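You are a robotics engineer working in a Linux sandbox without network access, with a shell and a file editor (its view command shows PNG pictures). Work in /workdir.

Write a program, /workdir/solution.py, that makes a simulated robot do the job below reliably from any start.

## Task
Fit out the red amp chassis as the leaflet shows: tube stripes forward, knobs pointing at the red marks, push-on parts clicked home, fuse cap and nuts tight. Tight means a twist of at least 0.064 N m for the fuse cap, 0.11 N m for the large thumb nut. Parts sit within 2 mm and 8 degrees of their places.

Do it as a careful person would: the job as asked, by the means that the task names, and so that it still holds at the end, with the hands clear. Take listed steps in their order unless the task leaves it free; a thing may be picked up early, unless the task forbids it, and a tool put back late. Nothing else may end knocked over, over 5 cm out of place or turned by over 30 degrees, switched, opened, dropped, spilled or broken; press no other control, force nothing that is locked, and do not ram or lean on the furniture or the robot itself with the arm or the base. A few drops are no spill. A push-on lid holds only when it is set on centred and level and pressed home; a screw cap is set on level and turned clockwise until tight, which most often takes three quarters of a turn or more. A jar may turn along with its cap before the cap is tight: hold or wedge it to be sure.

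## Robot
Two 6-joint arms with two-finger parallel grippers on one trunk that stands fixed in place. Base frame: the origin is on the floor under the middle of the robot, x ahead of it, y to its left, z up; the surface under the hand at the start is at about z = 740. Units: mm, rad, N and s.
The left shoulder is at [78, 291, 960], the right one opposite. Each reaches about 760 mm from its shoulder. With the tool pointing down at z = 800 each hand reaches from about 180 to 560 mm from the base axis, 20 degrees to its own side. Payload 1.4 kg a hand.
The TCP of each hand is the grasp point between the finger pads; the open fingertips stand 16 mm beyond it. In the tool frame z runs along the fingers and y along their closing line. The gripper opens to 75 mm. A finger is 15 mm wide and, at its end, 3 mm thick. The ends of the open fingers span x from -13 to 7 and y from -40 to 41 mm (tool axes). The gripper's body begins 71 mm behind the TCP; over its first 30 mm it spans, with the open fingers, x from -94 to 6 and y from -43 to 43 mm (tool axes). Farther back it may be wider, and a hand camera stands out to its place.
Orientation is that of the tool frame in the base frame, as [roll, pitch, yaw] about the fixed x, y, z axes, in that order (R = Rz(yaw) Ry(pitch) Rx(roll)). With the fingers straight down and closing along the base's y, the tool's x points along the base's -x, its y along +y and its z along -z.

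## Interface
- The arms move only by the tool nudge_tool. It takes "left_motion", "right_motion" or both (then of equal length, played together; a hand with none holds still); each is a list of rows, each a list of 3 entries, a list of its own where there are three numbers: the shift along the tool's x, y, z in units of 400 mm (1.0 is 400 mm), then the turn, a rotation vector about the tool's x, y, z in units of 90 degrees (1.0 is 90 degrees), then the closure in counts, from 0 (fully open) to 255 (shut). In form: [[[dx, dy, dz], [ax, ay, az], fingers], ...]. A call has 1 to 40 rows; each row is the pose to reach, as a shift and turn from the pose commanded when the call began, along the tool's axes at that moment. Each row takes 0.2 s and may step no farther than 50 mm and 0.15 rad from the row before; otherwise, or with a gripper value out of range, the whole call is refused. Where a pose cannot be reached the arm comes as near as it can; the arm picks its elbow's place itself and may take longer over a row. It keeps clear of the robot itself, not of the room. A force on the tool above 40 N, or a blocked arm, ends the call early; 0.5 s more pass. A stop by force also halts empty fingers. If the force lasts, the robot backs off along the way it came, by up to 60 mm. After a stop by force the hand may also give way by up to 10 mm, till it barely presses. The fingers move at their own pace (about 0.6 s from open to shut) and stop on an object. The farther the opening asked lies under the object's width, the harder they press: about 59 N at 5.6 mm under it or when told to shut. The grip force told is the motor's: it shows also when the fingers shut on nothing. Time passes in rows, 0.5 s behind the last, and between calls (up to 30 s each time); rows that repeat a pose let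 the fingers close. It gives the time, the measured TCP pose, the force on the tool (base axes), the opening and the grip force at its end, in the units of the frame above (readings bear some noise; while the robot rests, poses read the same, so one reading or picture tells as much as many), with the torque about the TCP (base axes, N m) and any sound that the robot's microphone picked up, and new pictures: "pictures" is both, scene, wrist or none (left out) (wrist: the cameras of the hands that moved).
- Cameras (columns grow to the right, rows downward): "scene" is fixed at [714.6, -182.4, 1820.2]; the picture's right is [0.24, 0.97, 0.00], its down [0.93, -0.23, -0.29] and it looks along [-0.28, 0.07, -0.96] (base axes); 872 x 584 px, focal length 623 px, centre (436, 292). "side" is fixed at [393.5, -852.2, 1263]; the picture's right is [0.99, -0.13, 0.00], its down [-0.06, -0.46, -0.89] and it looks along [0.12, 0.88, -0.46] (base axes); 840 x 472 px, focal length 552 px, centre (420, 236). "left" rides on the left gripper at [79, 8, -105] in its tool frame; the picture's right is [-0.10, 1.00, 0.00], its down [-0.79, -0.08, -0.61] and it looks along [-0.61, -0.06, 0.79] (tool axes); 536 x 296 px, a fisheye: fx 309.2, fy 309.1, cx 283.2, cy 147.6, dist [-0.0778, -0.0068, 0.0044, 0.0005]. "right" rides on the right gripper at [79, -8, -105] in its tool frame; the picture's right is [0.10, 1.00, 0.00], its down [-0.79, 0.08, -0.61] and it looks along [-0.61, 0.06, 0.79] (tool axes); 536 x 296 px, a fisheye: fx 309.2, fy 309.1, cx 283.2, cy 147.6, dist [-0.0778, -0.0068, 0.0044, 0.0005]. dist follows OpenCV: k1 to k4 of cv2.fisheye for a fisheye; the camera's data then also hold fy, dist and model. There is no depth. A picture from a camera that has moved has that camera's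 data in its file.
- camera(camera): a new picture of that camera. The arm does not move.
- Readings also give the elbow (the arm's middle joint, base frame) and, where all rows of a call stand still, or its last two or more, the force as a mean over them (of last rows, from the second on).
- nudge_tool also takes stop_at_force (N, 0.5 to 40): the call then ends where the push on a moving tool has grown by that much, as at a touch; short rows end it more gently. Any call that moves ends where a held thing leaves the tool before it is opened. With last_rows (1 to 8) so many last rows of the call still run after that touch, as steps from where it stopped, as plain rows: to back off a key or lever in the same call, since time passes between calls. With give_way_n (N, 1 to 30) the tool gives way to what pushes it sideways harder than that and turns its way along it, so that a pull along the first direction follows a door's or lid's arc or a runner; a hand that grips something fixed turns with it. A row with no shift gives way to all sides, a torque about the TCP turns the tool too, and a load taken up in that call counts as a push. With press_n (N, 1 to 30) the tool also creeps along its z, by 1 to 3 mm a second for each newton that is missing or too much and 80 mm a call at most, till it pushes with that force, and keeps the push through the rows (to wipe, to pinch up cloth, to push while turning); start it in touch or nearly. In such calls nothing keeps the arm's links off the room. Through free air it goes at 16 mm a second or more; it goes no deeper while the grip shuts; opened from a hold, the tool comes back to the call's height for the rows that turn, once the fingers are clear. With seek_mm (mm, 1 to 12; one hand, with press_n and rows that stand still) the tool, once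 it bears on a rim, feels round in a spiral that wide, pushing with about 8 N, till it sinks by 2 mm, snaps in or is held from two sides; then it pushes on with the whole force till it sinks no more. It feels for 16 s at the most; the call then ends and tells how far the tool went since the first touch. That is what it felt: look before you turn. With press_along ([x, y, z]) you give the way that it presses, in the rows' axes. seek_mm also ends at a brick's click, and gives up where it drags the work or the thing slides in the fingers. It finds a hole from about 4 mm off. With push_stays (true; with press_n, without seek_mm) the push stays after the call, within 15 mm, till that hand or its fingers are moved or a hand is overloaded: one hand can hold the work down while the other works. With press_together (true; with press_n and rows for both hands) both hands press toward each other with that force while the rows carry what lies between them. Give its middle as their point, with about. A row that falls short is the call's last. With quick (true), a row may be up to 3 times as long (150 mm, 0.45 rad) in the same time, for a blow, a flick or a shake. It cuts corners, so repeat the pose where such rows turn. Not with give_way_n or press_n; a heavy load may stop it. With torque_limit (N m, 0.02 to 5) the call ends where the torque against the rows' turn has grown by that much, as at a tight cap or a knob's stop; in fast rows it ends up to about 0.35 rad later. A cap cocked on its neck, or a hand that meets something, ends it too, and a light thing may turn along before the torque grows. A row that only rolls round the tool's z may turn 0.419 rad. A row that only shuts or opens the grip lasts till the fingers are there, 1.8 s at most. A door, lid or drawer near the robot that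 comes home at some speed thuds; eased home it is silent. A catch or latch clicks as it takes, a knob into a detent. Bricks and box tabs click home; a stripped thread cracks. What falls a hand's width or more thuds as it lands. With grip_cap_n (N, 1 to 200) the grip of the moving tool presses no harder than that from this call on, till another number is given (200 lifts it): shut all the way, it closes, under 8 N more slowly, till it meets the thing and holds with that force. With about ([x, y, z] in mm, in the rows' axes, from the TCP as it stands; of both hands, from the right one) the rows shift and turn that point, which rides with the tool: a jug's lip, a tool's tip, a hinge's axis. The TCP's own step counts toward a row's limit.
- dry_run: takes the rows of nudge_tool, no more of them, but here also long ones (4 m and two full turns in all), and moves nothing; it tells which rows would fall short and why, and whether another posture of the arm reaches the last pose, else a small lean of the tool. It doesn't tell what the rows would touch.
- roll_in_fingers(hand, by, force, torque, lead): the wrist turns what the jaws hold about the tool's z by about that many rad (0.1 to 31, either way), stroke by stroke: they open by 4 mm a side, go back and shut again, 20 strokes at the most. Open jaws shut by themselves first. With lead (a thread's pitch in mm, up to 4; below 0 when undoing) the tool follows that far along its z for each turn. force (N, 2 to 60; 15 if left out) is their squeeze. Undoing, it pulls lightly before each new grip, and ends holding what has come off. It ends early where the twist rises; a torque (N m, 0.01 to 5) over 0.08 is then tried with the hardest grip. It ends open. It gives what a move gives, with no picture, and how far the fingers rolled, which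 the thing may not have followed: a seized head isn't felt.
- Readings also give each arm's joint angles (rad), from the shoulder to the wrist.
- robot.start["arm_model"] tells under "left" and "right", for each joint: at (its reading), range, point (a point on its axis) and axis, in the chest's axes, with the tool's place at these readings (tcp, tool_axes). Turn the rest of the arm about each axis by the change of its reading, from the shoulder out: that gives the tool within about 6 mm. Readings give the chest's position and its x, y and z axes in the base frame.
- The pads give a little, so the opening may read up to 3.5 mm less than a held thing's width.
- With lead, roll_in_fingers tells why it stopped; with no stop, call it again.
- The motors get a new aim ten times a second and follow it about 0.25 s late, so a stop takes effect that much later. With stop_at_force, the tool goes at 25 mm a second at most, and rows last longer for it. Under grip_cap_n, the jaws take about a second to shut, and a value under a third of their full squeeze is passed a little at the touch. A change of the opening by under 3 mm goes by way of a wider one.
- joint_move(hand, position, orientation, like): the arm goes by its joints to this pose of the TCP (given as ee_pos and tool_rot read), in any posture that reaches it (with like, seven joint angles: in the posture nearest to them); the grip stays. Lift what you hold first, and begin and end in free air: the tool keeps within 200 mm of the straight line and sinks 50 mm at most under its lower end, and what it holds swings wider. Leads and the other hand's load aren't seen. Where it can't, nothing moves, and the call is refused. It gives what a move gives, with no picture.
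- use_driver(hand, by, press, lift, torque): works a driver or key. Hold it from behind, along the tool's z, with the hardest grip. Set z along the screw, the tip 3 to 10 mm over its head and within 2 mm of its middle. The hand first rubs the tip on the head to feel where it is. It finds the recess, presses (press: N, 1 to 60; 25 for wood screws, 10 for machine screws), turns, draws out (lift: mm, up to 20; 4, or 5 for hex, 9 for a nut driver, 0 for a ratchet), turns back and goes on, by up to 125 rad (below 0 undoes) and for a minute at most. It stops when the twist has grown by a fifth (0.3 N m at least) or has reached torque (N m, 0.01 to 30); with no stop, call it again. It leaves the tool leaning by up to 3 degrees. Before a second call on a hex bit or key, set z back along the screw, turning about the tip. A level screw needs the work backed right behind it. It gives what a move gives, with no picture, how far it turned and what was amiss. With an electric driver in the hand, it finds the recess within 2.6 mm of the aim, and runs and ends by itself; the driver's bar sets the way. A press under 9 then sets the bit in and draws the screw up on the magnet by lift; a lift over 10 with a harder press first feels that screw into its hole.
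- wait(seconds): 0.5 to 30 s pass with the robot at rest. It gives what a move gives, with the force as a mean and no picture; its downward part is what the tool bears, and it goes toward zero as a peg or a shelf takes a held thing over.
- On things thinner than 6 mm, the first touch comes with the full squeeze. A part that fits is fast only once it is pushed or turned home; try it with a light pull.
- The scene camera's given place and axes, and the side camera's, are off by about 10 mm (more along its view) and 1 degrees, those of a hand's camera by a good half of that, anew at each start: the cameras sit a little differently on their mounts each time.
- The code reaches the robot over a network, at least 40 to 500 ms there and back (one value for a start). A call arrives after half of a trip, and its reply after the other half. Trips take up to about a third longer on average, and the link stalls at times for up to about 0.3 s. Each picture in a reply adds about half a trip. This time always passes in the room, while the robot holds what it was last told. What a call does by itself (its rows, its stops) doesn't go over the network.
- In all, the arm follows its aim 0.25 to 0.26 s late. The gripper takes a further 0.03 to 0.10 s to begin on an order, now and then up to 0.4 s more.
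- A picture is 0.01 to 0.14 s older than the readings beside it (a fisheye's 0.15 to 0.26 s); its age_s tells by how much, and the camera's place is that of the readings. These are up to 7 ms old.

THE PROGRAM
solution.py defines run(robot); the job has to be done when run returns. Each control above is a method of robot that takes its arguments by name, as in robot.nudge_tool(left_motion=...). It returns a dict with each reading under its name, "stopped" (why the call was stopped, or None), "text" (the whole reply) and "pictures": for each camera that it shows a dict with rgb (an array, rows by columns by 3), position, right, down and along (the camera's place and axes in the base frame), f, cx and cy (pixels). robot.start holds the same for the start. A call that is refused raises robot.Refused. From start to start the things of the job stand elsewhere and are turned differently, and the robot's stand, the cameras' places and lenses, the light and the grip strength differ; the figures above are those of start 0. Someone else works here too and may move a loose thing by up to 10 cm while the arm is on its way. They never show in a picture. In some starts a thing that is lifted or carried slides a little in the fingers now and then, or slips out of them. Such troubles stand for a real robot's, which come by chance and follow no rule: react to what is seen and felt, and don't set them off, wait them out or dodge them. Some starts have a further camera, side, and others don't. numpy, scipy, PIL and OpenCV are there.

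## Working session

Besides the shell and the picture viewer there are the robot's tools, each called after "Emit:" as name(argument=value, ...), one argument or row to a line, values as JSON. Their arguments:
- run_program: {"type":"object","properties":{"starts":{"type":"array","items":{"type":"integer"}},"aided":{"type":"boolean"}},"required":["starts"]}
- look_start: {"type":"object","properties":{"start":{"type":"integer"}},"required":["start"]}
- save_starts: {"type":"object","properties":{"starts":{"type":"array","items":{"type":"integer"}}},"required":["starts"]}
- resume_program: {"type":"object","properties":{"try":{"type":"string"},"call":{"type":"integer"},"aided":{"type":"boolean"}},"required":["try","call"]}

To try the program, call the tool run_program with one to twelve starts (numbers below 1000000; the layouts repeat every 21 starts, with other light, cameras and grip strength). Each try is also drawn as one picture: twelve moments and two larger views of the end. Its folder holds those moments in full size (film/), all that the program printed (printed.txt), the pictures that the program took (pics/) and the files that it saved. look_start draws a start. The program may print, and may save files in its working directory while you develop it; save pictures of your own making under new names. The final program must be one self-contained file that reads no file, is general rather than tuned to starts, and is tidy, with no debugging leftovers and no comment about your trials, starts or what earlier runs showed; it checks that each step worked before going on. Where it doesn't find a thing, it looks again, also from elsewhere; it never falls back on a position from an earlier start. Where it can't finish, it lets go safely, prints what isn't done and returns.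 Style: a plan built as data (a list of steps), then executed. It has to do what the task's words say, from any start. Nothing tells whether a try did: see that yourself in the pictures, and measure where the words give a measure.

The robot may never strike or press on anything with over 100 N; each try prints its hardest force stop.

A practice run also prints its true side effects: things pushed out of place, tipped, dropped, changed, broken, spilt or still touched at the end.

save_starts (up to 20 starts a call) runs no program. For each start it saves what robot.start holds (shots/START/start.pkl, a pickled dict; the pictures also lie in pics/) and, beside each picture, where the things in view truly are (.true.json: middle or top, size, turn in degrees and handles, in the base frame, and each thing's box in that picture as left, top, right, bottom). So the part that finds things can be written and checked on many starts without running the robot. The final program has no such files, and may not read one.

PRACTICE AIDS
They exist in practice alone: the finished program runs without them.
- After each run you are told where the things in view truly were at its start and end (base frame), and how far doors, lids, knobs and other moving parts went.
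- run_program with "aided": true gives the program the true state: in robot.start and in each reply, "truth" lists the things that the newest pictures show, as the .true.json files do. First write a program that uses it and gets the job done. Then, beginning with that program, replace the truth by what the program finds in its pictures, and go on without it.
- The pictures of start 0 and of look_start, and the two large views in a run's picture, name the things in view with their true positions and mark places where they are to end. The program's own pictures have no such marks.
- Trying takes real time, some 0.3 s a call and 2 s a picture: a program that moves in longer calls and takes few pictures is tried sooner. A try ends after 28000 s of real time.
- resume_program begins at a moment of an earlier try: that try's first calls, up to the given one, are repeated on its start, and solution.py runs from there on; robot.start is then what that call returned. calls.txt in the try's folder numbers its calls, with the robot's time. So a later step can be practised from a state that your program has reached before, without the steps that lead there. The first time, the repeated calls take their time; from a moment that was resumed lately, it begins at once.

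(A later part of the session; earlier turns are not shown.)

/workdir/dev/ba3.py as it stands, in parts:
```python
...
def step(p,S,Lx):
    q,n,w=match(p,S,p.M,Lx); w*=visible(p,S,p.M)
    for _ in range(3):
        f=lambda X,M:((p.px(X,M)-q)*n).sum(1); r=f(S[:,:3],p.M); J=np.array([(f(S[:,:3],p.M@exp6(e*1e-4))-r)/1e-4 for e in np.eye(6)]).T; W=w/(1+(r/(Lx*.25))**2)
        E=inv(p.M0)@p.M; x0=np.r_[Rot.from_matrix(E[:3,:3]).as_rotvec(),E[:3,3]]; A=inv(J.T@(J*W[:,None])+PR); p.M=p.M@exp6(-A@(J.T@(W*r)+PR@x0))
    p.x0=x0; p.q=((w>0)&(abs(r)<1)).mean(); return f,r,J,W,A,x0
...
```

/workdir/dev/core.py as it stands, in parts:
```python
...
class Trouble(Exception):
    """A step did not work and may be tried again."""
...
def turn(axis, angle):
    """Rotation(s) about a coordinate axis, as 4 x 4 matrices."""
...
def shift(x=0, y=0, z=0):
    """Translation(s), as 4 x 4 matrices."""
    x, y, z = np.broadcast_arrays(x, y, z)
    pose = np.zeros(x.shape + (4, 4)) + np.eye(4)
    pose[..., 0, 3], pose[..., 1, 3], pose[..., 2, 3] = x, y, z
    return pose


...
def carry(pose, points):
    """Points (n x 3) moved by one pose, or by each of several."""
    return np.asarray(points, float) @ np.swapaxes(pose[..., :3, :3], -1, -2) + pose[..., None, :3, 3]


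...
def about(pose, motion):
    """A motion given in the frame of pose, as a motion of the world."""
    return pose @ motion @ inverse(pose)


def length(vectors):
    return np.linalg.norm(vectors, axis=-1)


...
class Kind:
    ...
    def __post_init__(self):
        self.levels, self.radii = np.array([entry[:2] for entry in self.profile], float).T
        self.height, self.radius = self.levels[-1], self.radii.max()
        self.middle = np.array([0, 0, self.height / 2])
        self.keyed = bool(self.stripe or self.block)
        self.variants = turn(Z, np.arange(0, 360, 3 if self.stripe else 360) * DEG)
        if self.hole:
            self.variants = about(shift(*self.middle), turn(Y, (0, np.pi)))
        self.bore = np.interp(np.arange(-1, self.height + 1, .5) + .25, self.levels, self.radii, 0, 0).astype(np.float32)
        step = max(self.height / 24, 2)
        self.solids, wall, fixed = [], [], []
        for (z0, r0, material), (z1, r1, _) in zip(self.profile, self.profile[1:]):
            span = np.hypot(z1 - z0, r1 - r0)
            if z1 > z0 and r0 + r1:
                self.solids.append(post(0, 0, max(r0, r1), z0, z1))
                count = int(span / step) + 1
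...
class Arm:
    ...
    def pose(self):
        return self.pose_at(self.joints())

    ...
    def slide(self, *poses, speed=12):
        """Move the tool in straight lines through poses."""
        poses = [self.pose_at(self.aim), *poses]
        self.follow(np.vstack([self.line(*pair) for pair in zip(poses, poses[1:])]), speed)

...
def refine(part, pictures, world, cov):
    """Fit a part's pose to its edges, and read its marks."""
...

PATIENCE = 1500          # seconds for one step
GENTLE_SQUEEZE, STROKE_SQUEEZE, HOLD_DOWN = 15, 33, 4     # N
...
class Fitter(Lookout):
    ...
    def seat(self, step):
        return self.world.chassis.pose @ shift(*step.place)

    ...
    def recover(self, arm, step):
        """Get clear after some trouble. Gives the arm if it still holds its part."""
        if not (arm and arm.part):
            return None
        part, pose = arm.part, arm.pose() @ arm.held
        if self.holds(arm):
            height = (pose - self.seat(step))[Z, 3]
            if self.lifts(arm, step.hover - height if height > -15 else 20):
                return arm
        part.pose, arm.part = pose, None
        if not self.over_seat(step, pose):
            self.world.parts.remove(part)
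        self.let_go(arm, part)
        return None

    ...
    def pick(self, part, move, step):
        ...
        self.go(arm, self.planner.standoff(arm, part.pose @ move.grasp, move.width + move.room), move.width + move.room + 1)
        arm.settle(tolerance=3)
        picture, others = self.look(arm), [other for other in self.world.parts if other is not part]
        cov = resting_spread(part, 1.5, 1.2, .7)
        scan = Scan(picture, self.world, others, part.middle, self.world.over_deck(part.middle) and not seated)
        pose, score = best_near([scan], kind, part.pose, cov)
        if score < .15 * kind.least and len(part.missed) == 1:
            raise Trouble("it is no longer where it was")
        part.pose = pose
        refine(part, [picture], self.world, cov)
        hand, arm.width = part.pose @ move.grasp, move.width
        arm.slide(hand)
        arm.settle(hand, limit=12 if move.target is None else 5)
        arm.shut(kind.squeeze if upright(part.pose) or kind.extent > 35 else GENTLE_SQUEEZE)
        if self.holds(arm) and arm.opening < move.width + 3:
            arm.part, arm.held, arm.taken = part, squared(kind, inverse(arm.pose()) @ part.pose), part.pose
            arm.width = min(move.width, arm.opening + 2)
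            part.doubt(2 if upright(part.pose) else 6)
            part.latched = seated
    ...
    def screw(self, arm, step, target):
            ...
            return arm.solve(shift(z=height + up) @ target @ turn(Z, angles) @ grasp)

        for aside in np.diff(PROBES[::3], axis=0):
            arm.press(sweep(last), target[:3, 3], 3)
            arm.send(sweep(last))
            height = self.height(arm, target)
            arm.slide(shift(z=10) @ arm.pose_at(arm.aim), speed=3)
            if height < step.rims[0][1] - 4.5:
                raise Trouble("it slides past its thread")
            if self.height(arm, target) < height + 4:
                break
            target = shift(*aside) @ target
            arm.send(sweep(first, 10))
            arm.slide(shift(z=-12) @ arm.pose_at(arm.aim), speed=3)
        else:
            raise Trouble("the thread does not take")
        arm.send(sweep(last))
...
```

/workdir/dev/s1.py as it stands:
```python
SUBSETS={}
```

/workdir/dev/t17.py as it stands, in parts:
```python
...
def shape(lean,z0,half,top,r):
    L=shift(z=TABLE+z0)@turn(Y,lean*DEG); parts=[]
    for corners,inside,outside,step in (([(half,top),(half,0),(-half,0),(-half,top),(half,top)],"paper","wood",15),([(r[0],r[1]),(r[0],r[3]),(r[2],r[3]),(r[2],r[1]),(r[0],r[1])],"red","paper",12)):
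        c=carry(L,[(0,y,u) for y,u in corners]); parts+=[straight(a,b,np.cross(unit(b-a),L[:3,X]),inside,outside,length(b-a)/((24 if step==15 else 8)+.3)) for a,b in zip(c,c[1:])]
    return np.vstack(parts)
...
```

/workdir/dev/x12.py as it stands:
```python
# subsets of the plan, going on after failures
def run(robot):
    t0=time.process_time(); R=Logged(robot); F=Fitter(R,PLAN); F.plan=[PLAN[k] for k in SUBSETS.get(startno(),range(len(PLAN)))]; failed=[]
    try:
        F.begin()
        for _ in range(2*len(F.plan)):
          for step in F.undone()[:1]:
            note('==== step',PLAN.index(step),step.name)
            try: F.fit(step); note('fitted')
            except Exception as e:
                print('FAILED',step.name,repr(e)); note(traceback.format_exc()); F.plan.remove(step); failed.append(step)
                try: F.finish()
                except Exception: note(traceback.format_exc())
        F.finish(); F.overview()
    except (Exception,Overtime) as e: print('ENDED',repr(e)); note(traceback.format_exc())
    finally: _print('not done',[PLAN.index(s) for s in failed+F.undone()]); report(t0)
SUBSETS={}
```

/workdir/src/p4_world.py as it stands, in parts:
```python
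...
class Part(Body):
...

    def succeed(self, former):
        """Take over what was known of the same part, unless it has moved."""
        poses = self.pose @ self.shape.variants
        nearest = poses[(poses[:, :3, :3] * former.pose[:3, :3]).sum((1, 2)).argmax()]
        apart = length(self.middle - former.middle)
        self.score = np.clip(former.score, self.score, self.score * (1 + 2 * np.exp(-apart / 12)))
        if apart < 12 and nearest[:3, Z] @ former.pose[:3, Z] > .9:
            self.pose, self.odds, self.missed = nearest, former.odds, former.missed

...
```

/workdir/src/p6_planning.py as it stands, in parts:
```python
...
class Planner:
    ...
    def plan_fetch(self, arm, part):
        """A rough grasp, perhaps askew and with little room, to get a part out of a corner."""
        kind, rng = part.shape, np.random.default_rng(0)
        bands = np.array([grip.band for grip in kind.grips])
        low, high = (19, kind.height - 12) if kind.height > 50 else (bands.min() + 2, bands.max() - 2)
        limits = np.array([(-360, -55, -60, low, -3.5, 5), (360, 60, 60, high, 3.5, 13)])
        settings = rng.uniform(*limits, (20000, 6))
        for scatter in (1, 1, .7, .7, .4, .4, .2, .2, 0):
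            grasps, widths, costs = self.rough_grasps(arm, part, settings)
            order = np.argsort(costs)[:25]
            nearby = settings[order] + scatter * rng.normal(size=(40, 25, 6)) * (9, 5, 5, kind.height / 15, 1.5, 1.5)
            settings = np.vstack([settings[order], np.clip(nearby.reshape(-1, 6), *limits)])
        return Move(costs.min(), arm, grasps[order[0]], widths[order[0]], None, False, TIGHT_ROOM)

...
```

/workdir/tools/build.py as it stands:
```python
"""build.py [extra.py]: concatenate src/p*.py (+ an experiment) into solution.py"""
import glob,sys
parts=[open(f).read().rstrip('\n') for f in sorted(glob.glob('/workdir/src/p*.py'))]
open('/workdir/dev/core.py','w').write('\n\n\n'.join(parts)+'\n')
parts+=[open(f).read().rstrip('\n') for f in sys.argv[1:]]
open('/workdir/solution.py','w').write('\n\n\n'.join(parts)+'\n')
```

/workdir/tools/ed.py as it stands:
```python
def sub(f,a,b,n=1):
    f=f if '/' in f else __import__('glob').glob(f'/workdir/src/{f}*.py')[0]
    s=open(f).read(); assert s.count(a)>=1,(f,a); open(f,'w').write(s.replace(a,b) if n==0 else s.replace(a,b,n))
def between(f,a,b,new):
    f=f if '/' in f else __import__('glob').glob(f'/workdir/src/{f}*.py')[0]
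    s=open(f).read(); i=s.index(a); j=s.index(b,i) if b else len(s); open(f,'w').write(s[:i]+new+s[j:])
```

View /workdir/v/cam.png

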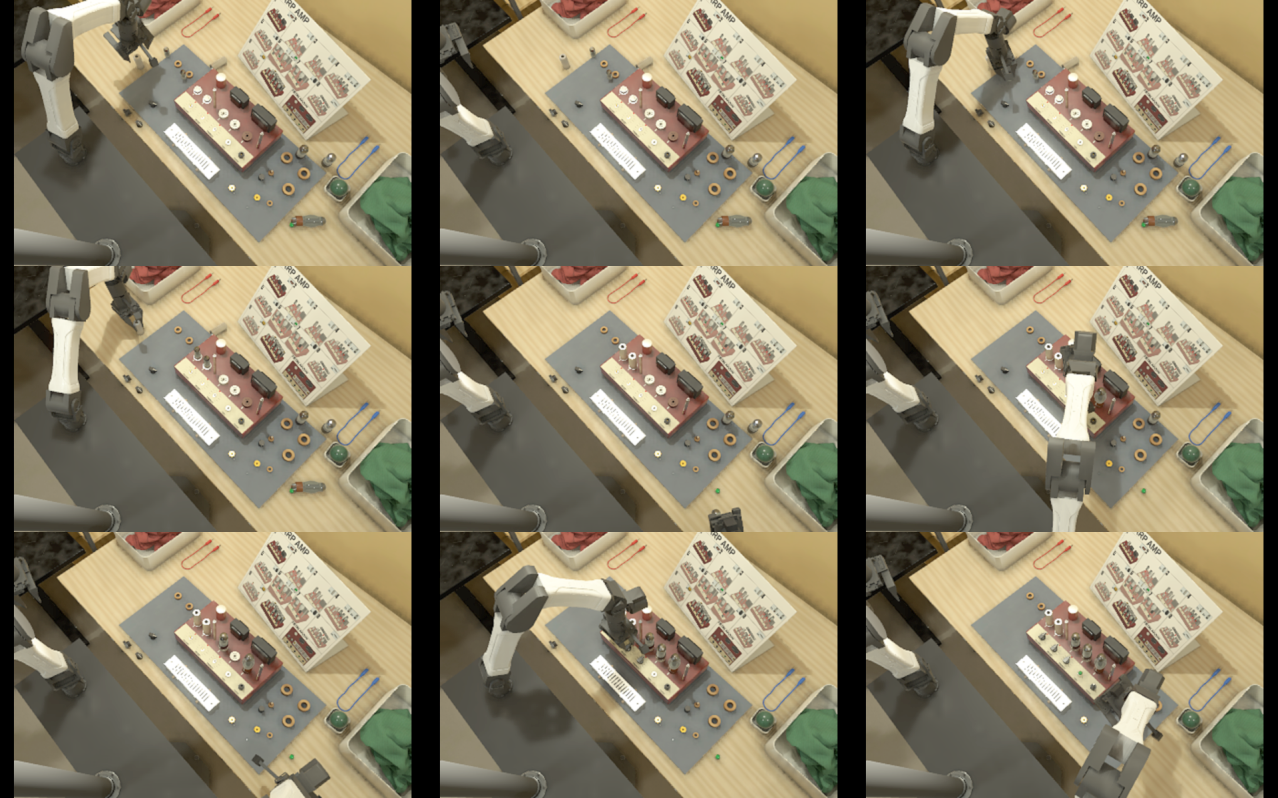

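```bash
cd /workdir && python3 - <<'EOF'
import cv2,numpy as np
a=cv2.imread('runs/028_start301/film/07_1038s.png')[310:400,350:510]; b=cv2.imread('runs/028_start301/film/01_57s.png')[25:115,130:290]
cv2.imwrite('v/cam.png',(np.clip(cv2.resize(np.hstack([a,b]),None,fx=4,fy=4,interpolation=cv2.INTER_CUBIC)/255.,0,1)**.6*255).astype(np.uint8))
EOF
```

```text
(no output)
```

View /workdir/v/cam.png

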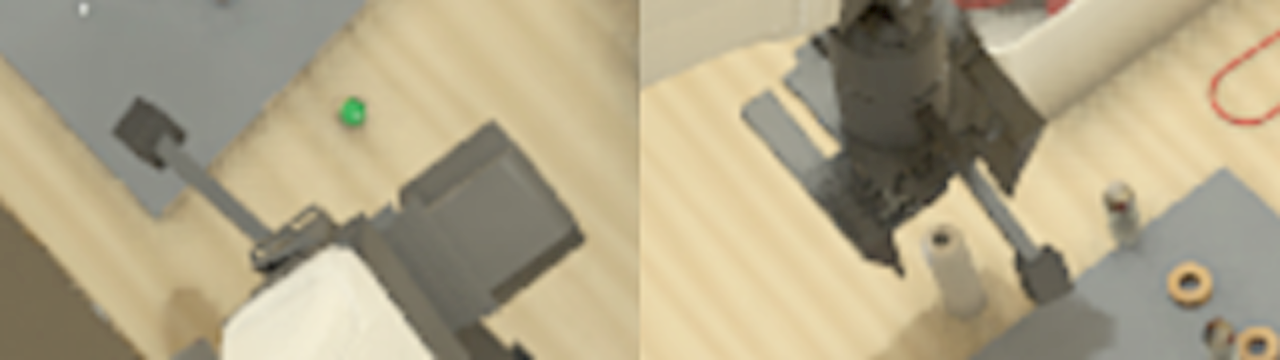

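```bash
cd /workdir && grep -v "  pic\|near " runs/027_start304/trace.txt | grep -B7 -m1 "force on" | cut -c1-170; cat > /tmp/e.py <<'EOF'
from ed import *
sub('p6','low, -3.5, 5), (360, 60, 60, high, 3.5, 13)','low, -2, 5), (360, 60, 60, high, 2, 13)')
sub('p4','''        poses = self.pose @ self.shape.variants
        nearest = poses[(poses[:, :3, :3] * former.pose[:3, :3]).sum((1, 2)).argmax()]
        apart = length(self.middle - former.middle)
''','''        nearest, apart = self.variant_like(former.pose), length(self.middle - former.middle)
''')
sub('p4','''    def succeed(self, former):''','''    def variant_like(self, pose):
        poses = self.pose @ self.shape.variants
        return poses[(poses[:, :3, :3] * pose[:3, :3]).sum((1, 2)).argmax()]

    def succeed(self, former):''')
sub('p9','''        part.pose = pose
        refine(part, [picture], self.world, cov)
        hand, arm.width = part.pose @ move.grasp, move.width''','''        planned, part.pose = part.pose, pose
        refine(part, [picture], self.world, cov)
        hand, arm.width = part.variant_like(planned) @ move.grasp, move.width''')
sub('p9','''                raise Trouble("it slides past its thread")''','''                if 180 in step.kind.tilts:
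                    flip = about(shift(*step.kind.middle), turn(Y, np.pi))
                    arm.slide(shift(z=step.hover) @ target @ turn(Z, last) @ grasp)
                    arm.held, arm.taken = arm.held @ flip, arm.taken @ flip
                raise Trouble("it slides past its thread, as if upside down")''')
sub('p9','PATIENCE = 1500 ','PATIENCE = 2000 ')
EOF
PYTHONPATH=tools python3 /tmp/e.py; sed -n '1,150p' src/p8*
```

```text
 441 1094s fitted
 441 1094s ==== step 5 first power tube
 445 1108s     refined find power tube[ 121.9 -271.5  782.6] t0 y-156 p0.21/0.04 | true-est [-0.9  0.5  0.4] t0 y-99
 447 1113s     refined find power tube[ 122.  -271.3  782.8] t0 y-156 p0.21/0.04 | true-est [-1.   0.3  0.2] t0 y-99
 449 1116s     refined find power tube[ 122.  -271.3  782.8] t0 y-156 p0.22/0.04 | true-est [-1.   0.3  0.2] t0 y-99
 449 1116s inspected power tube[ 123.2 -270.4  782.5] t0 y11 -> power tube[ 122.  -271.3  782.8] t0 y-156 p0.22/0.04 | true-est [-1.   0.3  0.2] t0 y-99 score 129
 449 1116s plan pick right cost 4.9 final True width 29 tool pitch 20 to [ -25.  -310.   751.4] t0 grasp at [ 0.   5.6 57.8] pick pitch 20
 452 1126s    !! pick/settle/shake [] stopped in row 6 (right hand): the force on the tool passed its limit at 40 N (the readings are from after the stop); the commanded 
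# ---------------------------------------------------------------- looking

# Views for the left arm, mirrored for the right: the place looked at, its distance, the hand's yaw and pitch.
CHASSIS_VIEWS = [((-50, 90, DECK), 320, 0, 10), ((-50, 60, DECK), 290, -70, 15), ((-50, 60, DECK), 270, -30, 30),
                 ((-40, 200, DECK), 300, 40, 10)]
VIEWS = grid((140, 170, 205, 245, 285, 330), np.arange(-150, 151, 15), np.arange(-30, 51, 10), (.12, .28))
PARK = np.array([1.3, -.1, 1.8, 1.3, 0, 0])
DRIFT = spread((0, 0, .02), (.06, .06, 0))
CLEAR = 1.6              # times its least score, and a part shows clearly
OVER_ALL_PARTS = BOARD + RECTIFIER.height + 15


def sight(cameras, points):
    """How well each hand camera's pose shows each point, beside the open fingers."""
    x, y, z = np.moveaxis(np.float32(carry(inverse(cameras), points)), -1, 0)
    across, down = np.abs(x) / np.maximum(z, 1), y / np.maximum(z, 1)
    behind_fingers = (across < .6) & (down > np.where(across > .15, -.14, .2))
    return ((across < 1) & (np.abs(down) < .44) & ~behind_fingers) * np.minimum(270 ** 2 / (x * x + y * y + z * z), 1)


class Lookout:
    """Moves the cameras and keeps the world up to date."""

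    def __init__(self, robot, kinds):
        self.robot, self.world, self.kinds = robot, World(), kinds
        self.arms = [Arm(robot, hand, self.world) for hand in SIDE]
        self.planner = Planner(self.world, self.arms)
        self.rng = np.random.default_rng(0)
        self.busy = None

    def go(self, arm, target, opening=None):
        """Take an arm to a pose or to joint angles by a clear way, after parking the other one. The fingers narrow first, or widen last."""
        if self.busy not in (None, arm):
            self.park()
        self.busy, arm.local = arm, np.eye(4)
        q = arm.solve(target) if target.ndim == 2 else target
        if arm.leeway(q) < -.01:
            raise Blocked("out of reach")
        if opening and opening < arm.opening - 1:
            arm.open_to(opening)
        path = self.planner.route(arm, q)
        arm.bias = np.zeros(6)
        arm.follow(path, 30 if arm.part else 40)
        if opening and opening > arm.opening + 1.5:
            arm.open_to(opening)

    def park(self):
        if self.busy:
            self.go(self.busy, PARK * (self.busy.side, 1, 1, 1, 1, 1))
            self.busy = None

    def overview(self, first=False):
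        """A picture of the scene camera, fitted to the board and the chassis."""
        world, picture = self.world, Picture(self.robot.camera(camera="scene")["pictures"]["scene"])
        if first:
            world.chassis.pose = shift(490)
            slide_roughly([picture], world.chassis, 220, 8, 8)
            board = Body(world.board.shape, world.chassis.pose, None)
            slide_roughly([picture], board, 120, 6, 5)
            self.scene_pose = inverse(board.pose) @ picture.told
            world.chassis.pose = inverse(board.pose) @ world.chassis.pose
        picture.assume(self.scene_pose, spread(1.5, 15))
        counts = adjust(picture, [world.chassis, world.board], (8, 6, 4, 3, 2, 2), world.hidden)
        if first and any(good < .3 * count for count, good in counts):
            raise Trouble("the chassis and its board are not clear in the picture")
        self.scene_pose = picture.pose
        return picture

    def begin(self):
        """Park both arms, find the bench and the easel, learn each arm's errors, and find the parts."""
        world = self.world
        for arm in self.arms:
            arm.synchronise()
            arm.follow(np.linspace(arm.aim, PARK * (arm.side, 1, 1, 1, 1, 1), 30))
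        pictures = [self.overview(first=True)]
        world.chassis.cov = world.chassis.cov + spread((0, 0, .4), (2, 2, 0))
        yaw = turn(Z, heading(pictures[0].pose @ inverse(pictures[0].told)))
        world.base = world.trunk.pose = shift(*(pictures[0].pose - yaw @ pictures[0].told)[:2, 3]) @ yaw
        for arm in self.arms:
            pictures += self.calibrate(arm)
            if arm is self.arms[0]:
                slide_roughly([pictures[0], pictures[1], pictures[-1]], world.easel, 170, 26, 7)
                world.others = [world.easel]
            self.explore(arm, world.tiles(), pictures)
        for reaches in (9, 7), (6, 4), (3, 2):
            fit_edges(world.easel, pictures, world, spread((1e-3, 1e-3, 2), (8, 8, 1e-2)), reaches)
        self.sort_out(pictures, world.tiles())

    def calibrate(self, arm):
        """Pictures of the chassis from several sides, from which the arm learns its errors."""
        pictures = []
        for count, (place, distance, yaw, pitch) in enumerate(2 * CHASSIS_VIEWS):
            if count >= len(CHASSIS_VIEWS) and len(arm.sightings) >= 3:
                break
            poses = self.viewpoints(arm, np.multiply(place, (1, arm.side, 1)))
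            misfit = np.abs((VIEWS - (distance, yaw * arm.side + 20 * (count > 3), pitch, .12)) / (40, 25, 15, .1)).sum(1)
            self.go_to_best(arm, poses, np.where(self.usable(arm, poses, 25 if len(arm.sightings) > 2 else 60), -misfit, -NEVER))
            if arm.mount_found or arm.find_mount():
                pictures.append(self.look(arm))
        if len(arm.sightings) < 3:
            raise Lost(f"the {arm.hand} camera does not make out the chassis")
        return pictures

    def viewpoints(self, arm, place):
        """For each of VIEWS, the tool pose from which the camera sees a place, just clear of the fingers."""
        distance, yaw, pitch, lower = VIEWS.T
        spots = carry(arm.mount, distance[:, None] * unit(np.c_[0 * lower, -lower, 1 + 0 * lower]))
        return pointing(np.transpose(place), yaw * DEG, pitch * DEG) @ shift(*-spots.T)

    def usable(self, arm, poses, room=18):
        """Which poses are within reach and have room for the open hand."""
        q = arm.solve(arm.local @ poses)
        usable = arm.leeway(q) > .04
        usable[usable] = arm.room(q[usable], hand_balls(OPEN, OPEN), room + 1) > room
        return usable

    def go_to_best(self, arm, poses, merit):
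        """Go to the best of some poses to which there is a way, and open the hand."""
        merit = merit - np.abs(arm.solve(poses) - arm.aim).max(1) / 4
        for best in np.argsort(-merit)[:6]:
            try:
                if merit[best] > -NEVER / 2:
                    return self.go(arm, poses[best], OPEN)
            except Blocked:
                continue
        raise Blocked("no place to look from")

    def explore(self, arm, tiles, pictures, most=9):
        """Add pictures till they show the open squares of the bench on this arm's side from several sides."""
        cells = tiles + (0, 0, 10)
        solids = self.world.solids([self.world.floor, *(part for part in self.world.parts if not part.fitted)])
        cells = cells[(solids.distance(cells) > 0) & (cells[:, Y] * arm.side > -TILE)]
        if not len(cells):
            return
        poses = self.viewpoints(arm, self.rng.choice(cells, len(VIEWS)))
        fingers = carry(poses, hand_balls(OPEN, OPEN)[::6, :3])
        poses = self.rng.permutation(poses[self.usable(arm, poses, 25) & (fingers[..., Z].min(1) > OVER_ALL_PARTS)])[:300]

        def shown(cameras):
            quality = sight(cameras, cells)
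            for row, camera in zip(quality, cameras):
                row[row > 0] *= ~solids.block(cells[row > 0], camera[:3, 3])
            return quality, unit(np.float32(cameras[:, None, :3, 3] - cells))

        offers, directions = shown(poses @ arm.mount)
        fresh = [picture for picture in pictures if picture.fisheye]
        for count in range(most):
            for picture in fresh:
                [quality], [direction] = shown(picture.pose[None])
                offers *= 1 - quality * (.6 + .35 * np.exp(10 * ((directions * direction).sum(-1) - 1)))
```

```bash
cd /workdir && cat > /tmp/e.py <<'EOF'
from ed import *
sub('p9','''                    arm.slide(shift(z=step.hover) @ target @ turn(Z, last) @ grasp)
''','')
sub('p9','''            height = (pose - self.seat(step))[Z, 3]
''','''            height = carry(pose, part.shape.hull)[:, Z].min() - self.seat(step)[Z, 3]
''')
sub('p9','''                    flip = about(shift(*step.kind.middle), turn(Y, np.pi))
                    arm.held, arm.taken = arm.held @ flip, arm.taken @ flip''','''                    arm.held, arm.taken = arm.held @ step.kind.flip, arm.taken @ step.kind.flip''')
sub('p3','''        if self.hole:
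            self.variants = about(shift(*self.middle), turn(Y, (0, np.pi)))''','''        self.flip = about(shift(*self.middle), turn(Y, np.pi))
        if self.hole:
            self.variants = np.array([np.eye(4), self.flip])''')
EOF
PYTHONPATH=tools python3 /tmp/e.py; echo "SUBSETS={n:[11] for n in range(330,500)}" > dev/s1.py; python3 tools/build.py dev/xb.py dev/x12.py dev/s1.py && time python3 dev/mock.py 8 "[11,2]" 2>&1 | tail -5
```

```text
not done []
cpu 54 s, 54 pictures, 155 calls, 338 s, 341 MB
real	0m54.825s
user	0m54.405s
sys	0m0.573s
```

Emit:
run_program(
  starts=[344,365,386,407,339,335],
  aided=true,
)

```text
start 344: the program ran to its end; ended at 353 s after 179 calls; force stops 0; side effects: none; picture: runs/029_start344/film.png
truly, at the start (base frame, mm): amp chassis middle [560.0, -5.0, 841.0], turned -90.0 degrees; ceramic fuse middle [535.0, -240.0, 765.0], turned -90.0 degrees; tube guard middle [393.0, -5.0, 766.0], turned -90.0 degrees; small preamp tube middle [621.0, 235.0, 777.0], turned -111.0 degrees; tube shield middle [560.0, 227.0, 782.0], turned -90.0 degrees; small preamp tube middle [587.0, 341.0, 777.0], turned -43.0 degrees; tube shield middle [468.0, 331.0, 782.0], turned -70.0 degrees; black power tube middle [610.0, -240.0, 794.0], turned -90.0 degrees; black power tube middle [661.0, -344.0, 792.0], turned -161.0 degrees; brown rectifier tube middle [565.0, -366.0, 766.0], turned 160.0 degrees; pointer knob middle [366.0, 215.0, 759.0], turned -47.0 degrees; pointer knob middle [509.0, 262.0, 759.0], turned 68.0 degrees; pointer knob middle [420.0, 373.0, 751.0], turned 156.0 degrees; green pilot jewel middle [686.0, -171.0, 749.0], turned 133.0 degrees; fuse cap middle [425.0, -276.0, 760.0],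 turned 61.0 degrees; large thumb nut middle [360.0, -169.0, 754.0], turned -159.0 degrees
truly, at the end (base frame, mm): amp chassis middle [560.0, -4.0, 841.0], turned -90.0 degrees; ceramic fuse middle [535.0, -240.0, 765.0], turned -90.0 degrees; tube guard middle [393.0, -5.0, 766.0], turned -90.0 degrees; small preamp tube middle [621.0, 235.0, 777.0], turned -111.0 degrees; tube shield middle [560.0, 227.0, 782.0], turned -90.0 degrees; small preamp tube middle [587.0, 341.0, 777.0], turned -43.0 degrees; tube shield middle [468.0, 331.0, 782.0], turned -70.0 degrees; black power tube middle [610.0, -240.0, 794.0], turned -90.0 degrees; black power tube middle [661.0, -344.0, 792.0], turned -161.0 degrees; brown rectifier tube middle [565.0, -366.0, 766.0], turned 160.0 degrees; pointer knob middle [366.0, 215.0, 759.0], turned -47.0 degrees; pointer knob middle [509.0, 262.0, 759.0], turned 68.0 degrees; pointer knob middle [420.0, 373.0, 751.0], turned 156.0 degrees; green pilot jewel middle [493.0, -80.0, 817.0], turned -119.0 degrees; fuse cap middle [425.0, -276.0, 760.0], turned 61.0 degrees; large thumb nut middle [360.0, -169.0, 754.0], turned -159.0 degrees
pilot jewel: it is no longer where it was
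pilot jewel: no way to take the jewel
pilot jewel: no way to take the jewel
pilot jewel: no way to take the jewel
pilot jewel: no way to take the jewel
pilot jewel: it did not come up in the fingers
not done []
cpu 48 s, 62 pictures, 179 calls, 353 s, 428 MB

start 365: the program ran to its end; ended at 2554 s after 889 calls; force stops 0; side effects: none; picture: runs/029_start365/film.png
truly, at the start (base frame, mm): amp chassis middle [560.0, -5.0, 841.0], turned -90.0 degrees; ceramic fuse middle [535.0, -240.0, 765.0], turned -90.0 degrees; tube guard middle [393.0, -5.0, 766.0], turned -90.0 degrees; small preamp tube middle [621.0, 235.0, 777.0], turned -111.0 degrees; tube shield middle [560.0, 227.0, 782.0], turned -90.0 degrees; small preamp tube middle [587.0, 341.0, 777.0], turned -43.0 degrees; tube shield middle [468.0, 331.0, 782.0], turned -70.0 degrees; black power tube middle [610.0, -240.0, 794.0], turned -90.0 degrees; black power tube middle [661.0, -344.0, 792.0], turned -161.0 degrees; brown rectifier tube middle [565.0, -367.0, 766.0], turned 160.0 degrees; pointer knob middle [366.0, 215.0, 759.0], turned -47.0 degrees; pointer knob middle [509.0, 262.0, 759.0], turned 68.0 degrees; pointer knob middle [420.0, 372.0, 751.0], turned 156.0 degrees; green pilot jewel middle [686.0, -171.0, 749.0], turned 133.0 degrees; fuse cap middle [425.0, -276.0, 760.0], turned 61.0 degrees; large thumb nut middle [360.0, -169.0, 754.0], turned -159.0 degrees
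truly, at the end (base frame, mm): amp chassis middle [560.0, -5.0, 841.0], turned -90.0 degrees; ceramic fuse middle [535.0, -240.0, 765.0], turned -90.0 degrees; tube guard middle [393.0, -5.0, 766.0], turned -90.0 degrees; small preamp tube middle [621.0, 235.0, 777.0], turned -111.0 degrees; tube shield middle [560.0, 227.0, 782.0], turned -90.0 degrees; small preamp tube middle [587.0, 341.0, 777.0], turned -43.0 degrees; tube shield middle [468.0, 331.0, 782.0], turned -70.0 degrees; black power tube middle [610.0, -240.0, 794.0], turned -90.0 degrees; black power tube middle [661.0, -344.0, 792.0], turned -161.0 degrees; brown rectifier tube middle [565.0, -367.0, 766.0], turned 160.0 degrees; pointer knob middle [366.0, 215.0, 759.0], turned -47.0 degrees; pointer knob middle [509.0, 262.0, 759.0], turned 68.0 degrees; pointer knob middle [420.0, 372.0, 751.0], turned 156.0 degrees; green pilot jewel middle [693.0, -99.0, 749.0], turned -155.0 degrees; fuse cap middle [425.0, -276.0, 760.0], turned 61.0 degrees; large thumb nut middle [360.0, -169.0, 754.0], turned -159.0 degrees
pilot jewel: it did not come up in the fingers
pilot jewel: it is no longer where it was
pilot jewel: it is no longer where it was
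pilot jewel: no way to take the jewel
pilot jewel: no way to take the jewel
pilot jewel: no way to take the jewel
pilot jewel: no way to take the jewel
pilot jewel: no way to take the jewel
FAILED pilot jewel Lost('the pilot jewel does not go on')
not done [11]
cpu 695 s, 431 pictures, 889 calls, 2554 s, 522 MB

start 386: the program ran to its end; ended at 2244 s after 890 calls; force stops 0; side effects: none; picture: runs/029_start386/film.png
truly, at the start (base frame, mm): amp chassis middle [560.0, -5.0, 841.0], turned -90.0 degrees; ceramic fuse middle [535.0, -240.0, 765.0], turned -90.0 degrees; tube guard middle [393.0, -5.0, 766.0], turned -90.0 degrees; small preamp tube middle [621.0, 235.0, 777.0], turned -111.0 degrees; tube shield middle [560.0, 227.0, 782.0], turned -90.0 degrees; small preamp tube middle [587.0, 341.0, 777.0], turned -43.0 degrees; tube shield middle [468.0, 331.0, 782.0], turned -70.0 degrees; black power tube middle [610.0, -240.0, 794.0], turned -90.0 degrees; black power tube middle [661.0, -344.0, 792.0], turned -161.0 degrees; brown rectifier tube middle [565.0, -367.0, 766.0], turned 160.0 degrees; pointer knob middle [366.0, 215.0, 759.0], turned -47.0 degrees; pointer knob middle [509.0, 262.0, 759.0], turned 68.0 degrees; pointer knob middle [420.0, 372.0, 751.0], turned 156.0 degrees; green pilot jewel middle [686.0, -171.0, 749.0], turned 133.0 degrees; fuse cap middle [425.0, -276.0, 760.0], turned 61.0 degrees; large thumb nut middle [360.0, -169.0, 754.0], turned -159.0 degrees
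truly, at the end (base frame, mm): amp chassis middle [560.0, 1.0, 841.0], turned -89.0 degrees; ceramic fuse middle [535.0, -236.0, 765.0], turned -90.0 degrees; tube guard middle [392.0, -2.0, 766.0], turned -90.0 degrees; small preamp tube middle [620.0, 239.0, 777.0], turned -111.0 degrees; tube shield middle [559.0, 231.0, 782.0], turned -90.0 degrees; small preamp tube middle [585.0, 345.0, 777.0], turned -43.0 degrees; tube shield middle [466.0, 334.0, 782.0], turned -70.0 degrees; black power tube middle [610.0, -236.0, 794.0], turned -90.0 degrees; black power tube middle [661.0, -340.0, 792.0], turned -161.0 degrees; brown rectifier tube middle [565.0, -363.0, 766.0], turned 160.0 degrees; pointer knob middle [419.0, 277.0, 759.0], turned -7.0 degrees; pointer knob middle [507.0, 266.0, 759.0], turned 68.0 degrees; pointer knob middle [420.0, 373.0, 751.0], turned 157.0 degrees; green pilot jewel middle [737.0, -166.0, 748.0], turned 58.0 degrees; fuse cap middle [425.0, -273.0, 760.0], turned 61.0 degrees; large thumb nut middle [360.0, -166.0, 754.0], turned -159.0 degrees
pilot jewel: it did not come up in the fingers
pilot jewel: it is no longer where it was
pilot jewel: it did not come up in the fingers
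pilot jewel: it is no longer where it was
pilot jewel: stopped in row 1 (right hand): the held thing left the tool; the commanded pose is now the measured one
pilot jewel: no way to take the jewel
pilot jewel: no way to take the jewel
pilot jewel: no way to take the jewel
pilot jewel: no way to take the jewel
pilot jewel: no way to take the jewel
pilot jewel: no way to take the jewel
pilot jewel: no way to take the jewel
pilot jewel: out of reach
pilot jewel: out of reach
pilot jewel: it is no longer where it was
pilot jewel: it is no longer where it was
pilot jewel: no way to take the jewel
pilot jewel: it is no longer where it was
pilot jewel: no way to take the jewel
FAILED pilot jewel Lost('the pilot jewel does not go on')
not done [11]
cpu 595 s, 407 pictures, 890 calls, 2244 s, 517 MB

start 407: the program ran to its end; ended at 2429 s after 943 calls; force stops 1, the hardest at 40 N; side effects: none; picture: runs/029_start407/film.png
truly, at the start (base frame, mm): amp chassis middle [560.0, -5.0, 841.0], turned -90.0 degrees; ceramic fuse middle [535.0, -240.0, 765.0], turned -90.0 degrees; tube guard middle [393.0, -5.0, 766.0], turned -90.0 degrees; small preamp tube middle [621.0, 235.0, 777.0], turned -111.0 degrees; tube shield middle [560.0, 227.0, 782.0], turned -90.0 degrees; small preamp tube middle [587.0, 341.0, 777.0], turned -43.0 degrees; tube shield middle [468.0, 331.0, 782.0], turned -70.0 degrees; black power tube middle [610.0, -240.0, 794.0], turned -90.0 degrees; black power tube middle [661.0, -344.0, 792.0], turned -161.0 degrees; brown rectifier tube middle [565.0, -366.0, 766.0], turned 160.0 degrees; pointer knob middle [366.0, 215.0, 759.0], turned -47.0 degrees; pointer knob middle [509.0, 262.0, 759.0], turned 68.0 degrees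; pointer knob middle [420.0, 373.0, 751.0], turned 156.0 degrees; green pilot jewel middle [686.0, -171.0, 749.0], turned 133.0 degrees; fuse cap middle [425.0, -276.0, 760.0], turned 61.0 degrees; large thumb nut middle [360.0, -169.0, 754.0], turned -159.0 degrees
truly, at the end (base frame, mm): amp chassis middle [560.0, -5.0, 841.0], turned -90.0 degrees; tube guard middle [393.0, -5.0, 766.0], turned -90.0 degrees; small preamp tube middle [621.0, 235.0, 777.0], turned -111.0 degrees; tube shield middle [560.0, 227.0, 782.0], turned -90.0 degrees; small preamp tube middle [587.0, 341.0, 777.0], turned -43.0 degrees; tube shield middle [468.0, 331.0, 782.0], turned -70.0 degrees; black power tube middle [610.0, -240.0, 794.0], turned -90.0 degrees; black power tube middle [661.0, -344.0, 792.0], turned -161.0 degrees; brown rectifier tube middle [557.0, -398.0, 760.0], turned 157.0 degrees; pointer knob middle [366.0, 215.0, 759.0], turned -47.0 degrees; pointer knob middle [509.0, 262.0, 759.0], turned 68.0 degrees; pointer knob middle [420.0, 373.0, 751.0], turned 156.0 degrees; green pilot jewel middle [686.0, -171.0, 749.0], turned 133.0 degrees; fuse cap middle [425.0, -276.0, 760.0], turned 61.0 degrees; large thumb nut middle [360.0, -169.0, 754.0], turned -159.0 degrees; large thumb nut middle [386.0, -281.0, 754.0], turned 66.0 degrees
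pilot jewel: stopped in row 3 (right hand): the force on the tool passed its limit at 40 N (the readings are from after the stop); the commanded pose is now the measured one
pilot jewel: no way to take the jewel
pilot jewel: no way to take the jewel
pilot jewel: no way to take the jewel
pilot jewel: no way to take the jewel
pilot jewel: no way to take the jewel
pilot jewel: no way to take the jewel
pilot jewel: no way to take the jewel
pilot jewel: no way to take the jewel
pilot jewel: it is no longer where it was
pilot jewel: it is no longer where it was
pilot jewel: no way to take the jewel
pilot jewel: the hand is held off its place
pilot jewel: it is no longer where it was
pilot jewel: no way to take the jewel
pilot jewel: no way to take the jewel
pilot jewel: it is no longer where it was
pilot jewel: no way to take the jewel
FAILED pilot jewel Lost('the pilot jewel does not go on')
not done [11]
cpu 648 s, 443 pictures, 943 calls, 2428 s, 514 MB

start 339: the program ran to its end; ended at 274 s after 111 calls; force stops 0; side effects: none; picture: runs/029_start339/film.png
truly, at the start (base frame, mm): amp chassis middle [408.0, 27.0, 841.0], turned -91.0 degrees; ceramic fuse middle [385.0, -240.0, 765.0], turned -90.0 degrees; tube guard middle [243.0, -5.0, 766.0], turned -90.0 degrees; small preamp tube middle [435.0, 254.0, 766.0], turned -172.0 degrees; tube shield middle [518.0, 228.0, 782.0], turned -88.0 degrees; small preamp tube middle [421.0, 342.0, 777.0], turned 77.0 degrees; tube shield middle [338.0, 329.0, 782.0], turned -106.0 degrees; black power tube middle [535.0, -219.0, 783.0], turned 130.0 degrees; black power tube middle [446.0, -391.0, 759.0], turned -56.0 degrees; brown rectifier tube middle [411.0, -389.0, 761.0], turned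 0.0 degrees; pointer knob middle [251.0, 171.0, 759.0], turned -89.0 degrees; pointer knob middle [314.0, 254.0, 759.0], turned -153.0 degrees; pointer knob middle [246.0, 290.0, 759.0], turned 108.0 degrees; green pilot jewel middle [570.0, -329.0, 748.0], turned 54.0 degrees; fuse cap middle [349.0, -204.0, 760.0], turned -106.0 degrees; large thumb nut middle [247.0, -150.0, 754.0], turned 128.0 degrees
truly, at the end (base frame, mm): amp chassis middle [408.0, 27.0, 841.0], turned -91.0 degrees; ceramic fuse middle [385.0, -240.0, 765.0], turned -90.0 degrees; tube guard middle [243.0, -5.0, 766.0], turned -90.0 degrees; small preamp tube middle [435.0, 254.0, 766.0], turned -172.0 degrees; tube shield middle [518.0, 228.0, 782.0], turned -88.0 degrees; small preamp tube middle [421.0, 342.0, 777.0], turned 77.0 degrees; tube shield middle [338.0, 329.0, 782.0], turned -106.0 degrees; black power tube middle [535.0, -219.0, 783.0], turned 130.0 degrees; black power tube middle [446.0, -391.0, 759.0], turned -56.0 degrees; brown rectifier tube middle [411.0, -389.0, 761.0], turned 0.0 degrees; pointer knob middle [251.0, 171.0, 759.0], turned -89.0 degrees; pointer knob middle [314.0, 254.0, 759.0], turned -153.0 degrees; pointer knob middle [246.0, 290.0, 759.0], turned 108.0 degrees; green pilot jewel middle [339.0, -47.0, 817.0], turned -19.0 degrees; fuse cap middle [349.0, -204.0, 760.0], turned -106.0 degrees; large thumb nut middle [247.0, -150.0, 754.0], turned 128.0 degrees
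not done []
cpu 30 s, 41 pictures, 111 calls, 273 s, 427 MB

start 335: the program ran to its end; ended at 236 s after 95 calls; force stops 0; side effects: none; picture: runs/029_start335/film.png
truly, at the start (base frame, mm): amp chassis middle [460.0, 45.0, 841.0], turned -90.0 degrees; ceramic fuse middle [435.0, -190.0, 765.0], turned -90.0 degrees; tube guard middle [293.0, 45.0, 766.0], turned -90.0 degrees; small preamp tube middle [516.0, 293.0, 777.0], turned 162.0 degrees; tube shield middle [388.0, 361.0, 782.0], turned 29.0 degrees; small preamp tube middle [528.0, 332.0, 777.0], turned -74.0 degrees; tube shield middle [468.0, 449.0, 773.0], turned 18.0 degrees; black power tube middle [555.0, -162.0, 792.0], turned 59.0 degrees; black power tube middle [510.0, -265.0, 794.0], turned -90.0 degrees; brown rectifier tube middle [407.0, -290.0, 767.0], turned 50.0 degrees; pointer knob middle [377.0, 275.0, 759.0], turned -13.0 degrees; pointer knob middle [332.0, 300.0, 759.0], turned -90.0 degrees; pointer knob middle [265.0, 342.0, 759.0], turned -178.0 degrees; green pilot jewel middle [605.0, -127.0, 749.0], turned -103.0 degrees; fuse cap middle [337.0, -232.0, 760.0], turned -3.0 degrees; large thumb nut middle [234.0, -145.0, 745.0], turned 47.0 degrees
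truly, at the end (base frame, mm): amp chassis middle [460.0, 45.0, 841.0], turned -90.0 degrees; ceramic fuse middle [435.0, -190.0, 765.0], turned -90.0 degrees; tube guard middle [293.0, 45.0, 766.0], turned -90.0 degrees; small preamp tube middle [516.0, 293.0, 777.0], turned 162.0 degrees; tube shield middle [388.0, 361.0, 782.0], turned 29.0 degrees; small preamp tube middle [528.0, 332.0, 777.0], turned -74.0 degrees; tube shield middle [468.0, 449.0, 773.0], turned 18.0 degrees; black power tube middle [555.0, -162.0, 792.0], turned 59.0 degrees; black power tube middle [510.0, -265.0, 794.0], turned -90.0 degrees; brown rectifier tube middle [407.0, -290.0, 767.0], turned 50.0 degrees; pointer knob middle [377.0, 275.0, 759.0], turned -13.0 degrees; pointer knob middle [332.0, 300.0, 759.0], turned -90.0 degrees; pointer knob middle [265.0, 342.0, 759.0], turned -178.0 degrees; green pilot jewel middle [392.0, -30.0, 817.0], turned -27.0 degrees; fuse cap middle [337.0, -232.0, 760.0], turned -3.0 degrees; large thumb nut middle [234.0, -145.0, 745.0], turned 47.0 degrees
not done []
cpu 36 s, 36 pictures, 95 calls, 236 s, 429 MB
```

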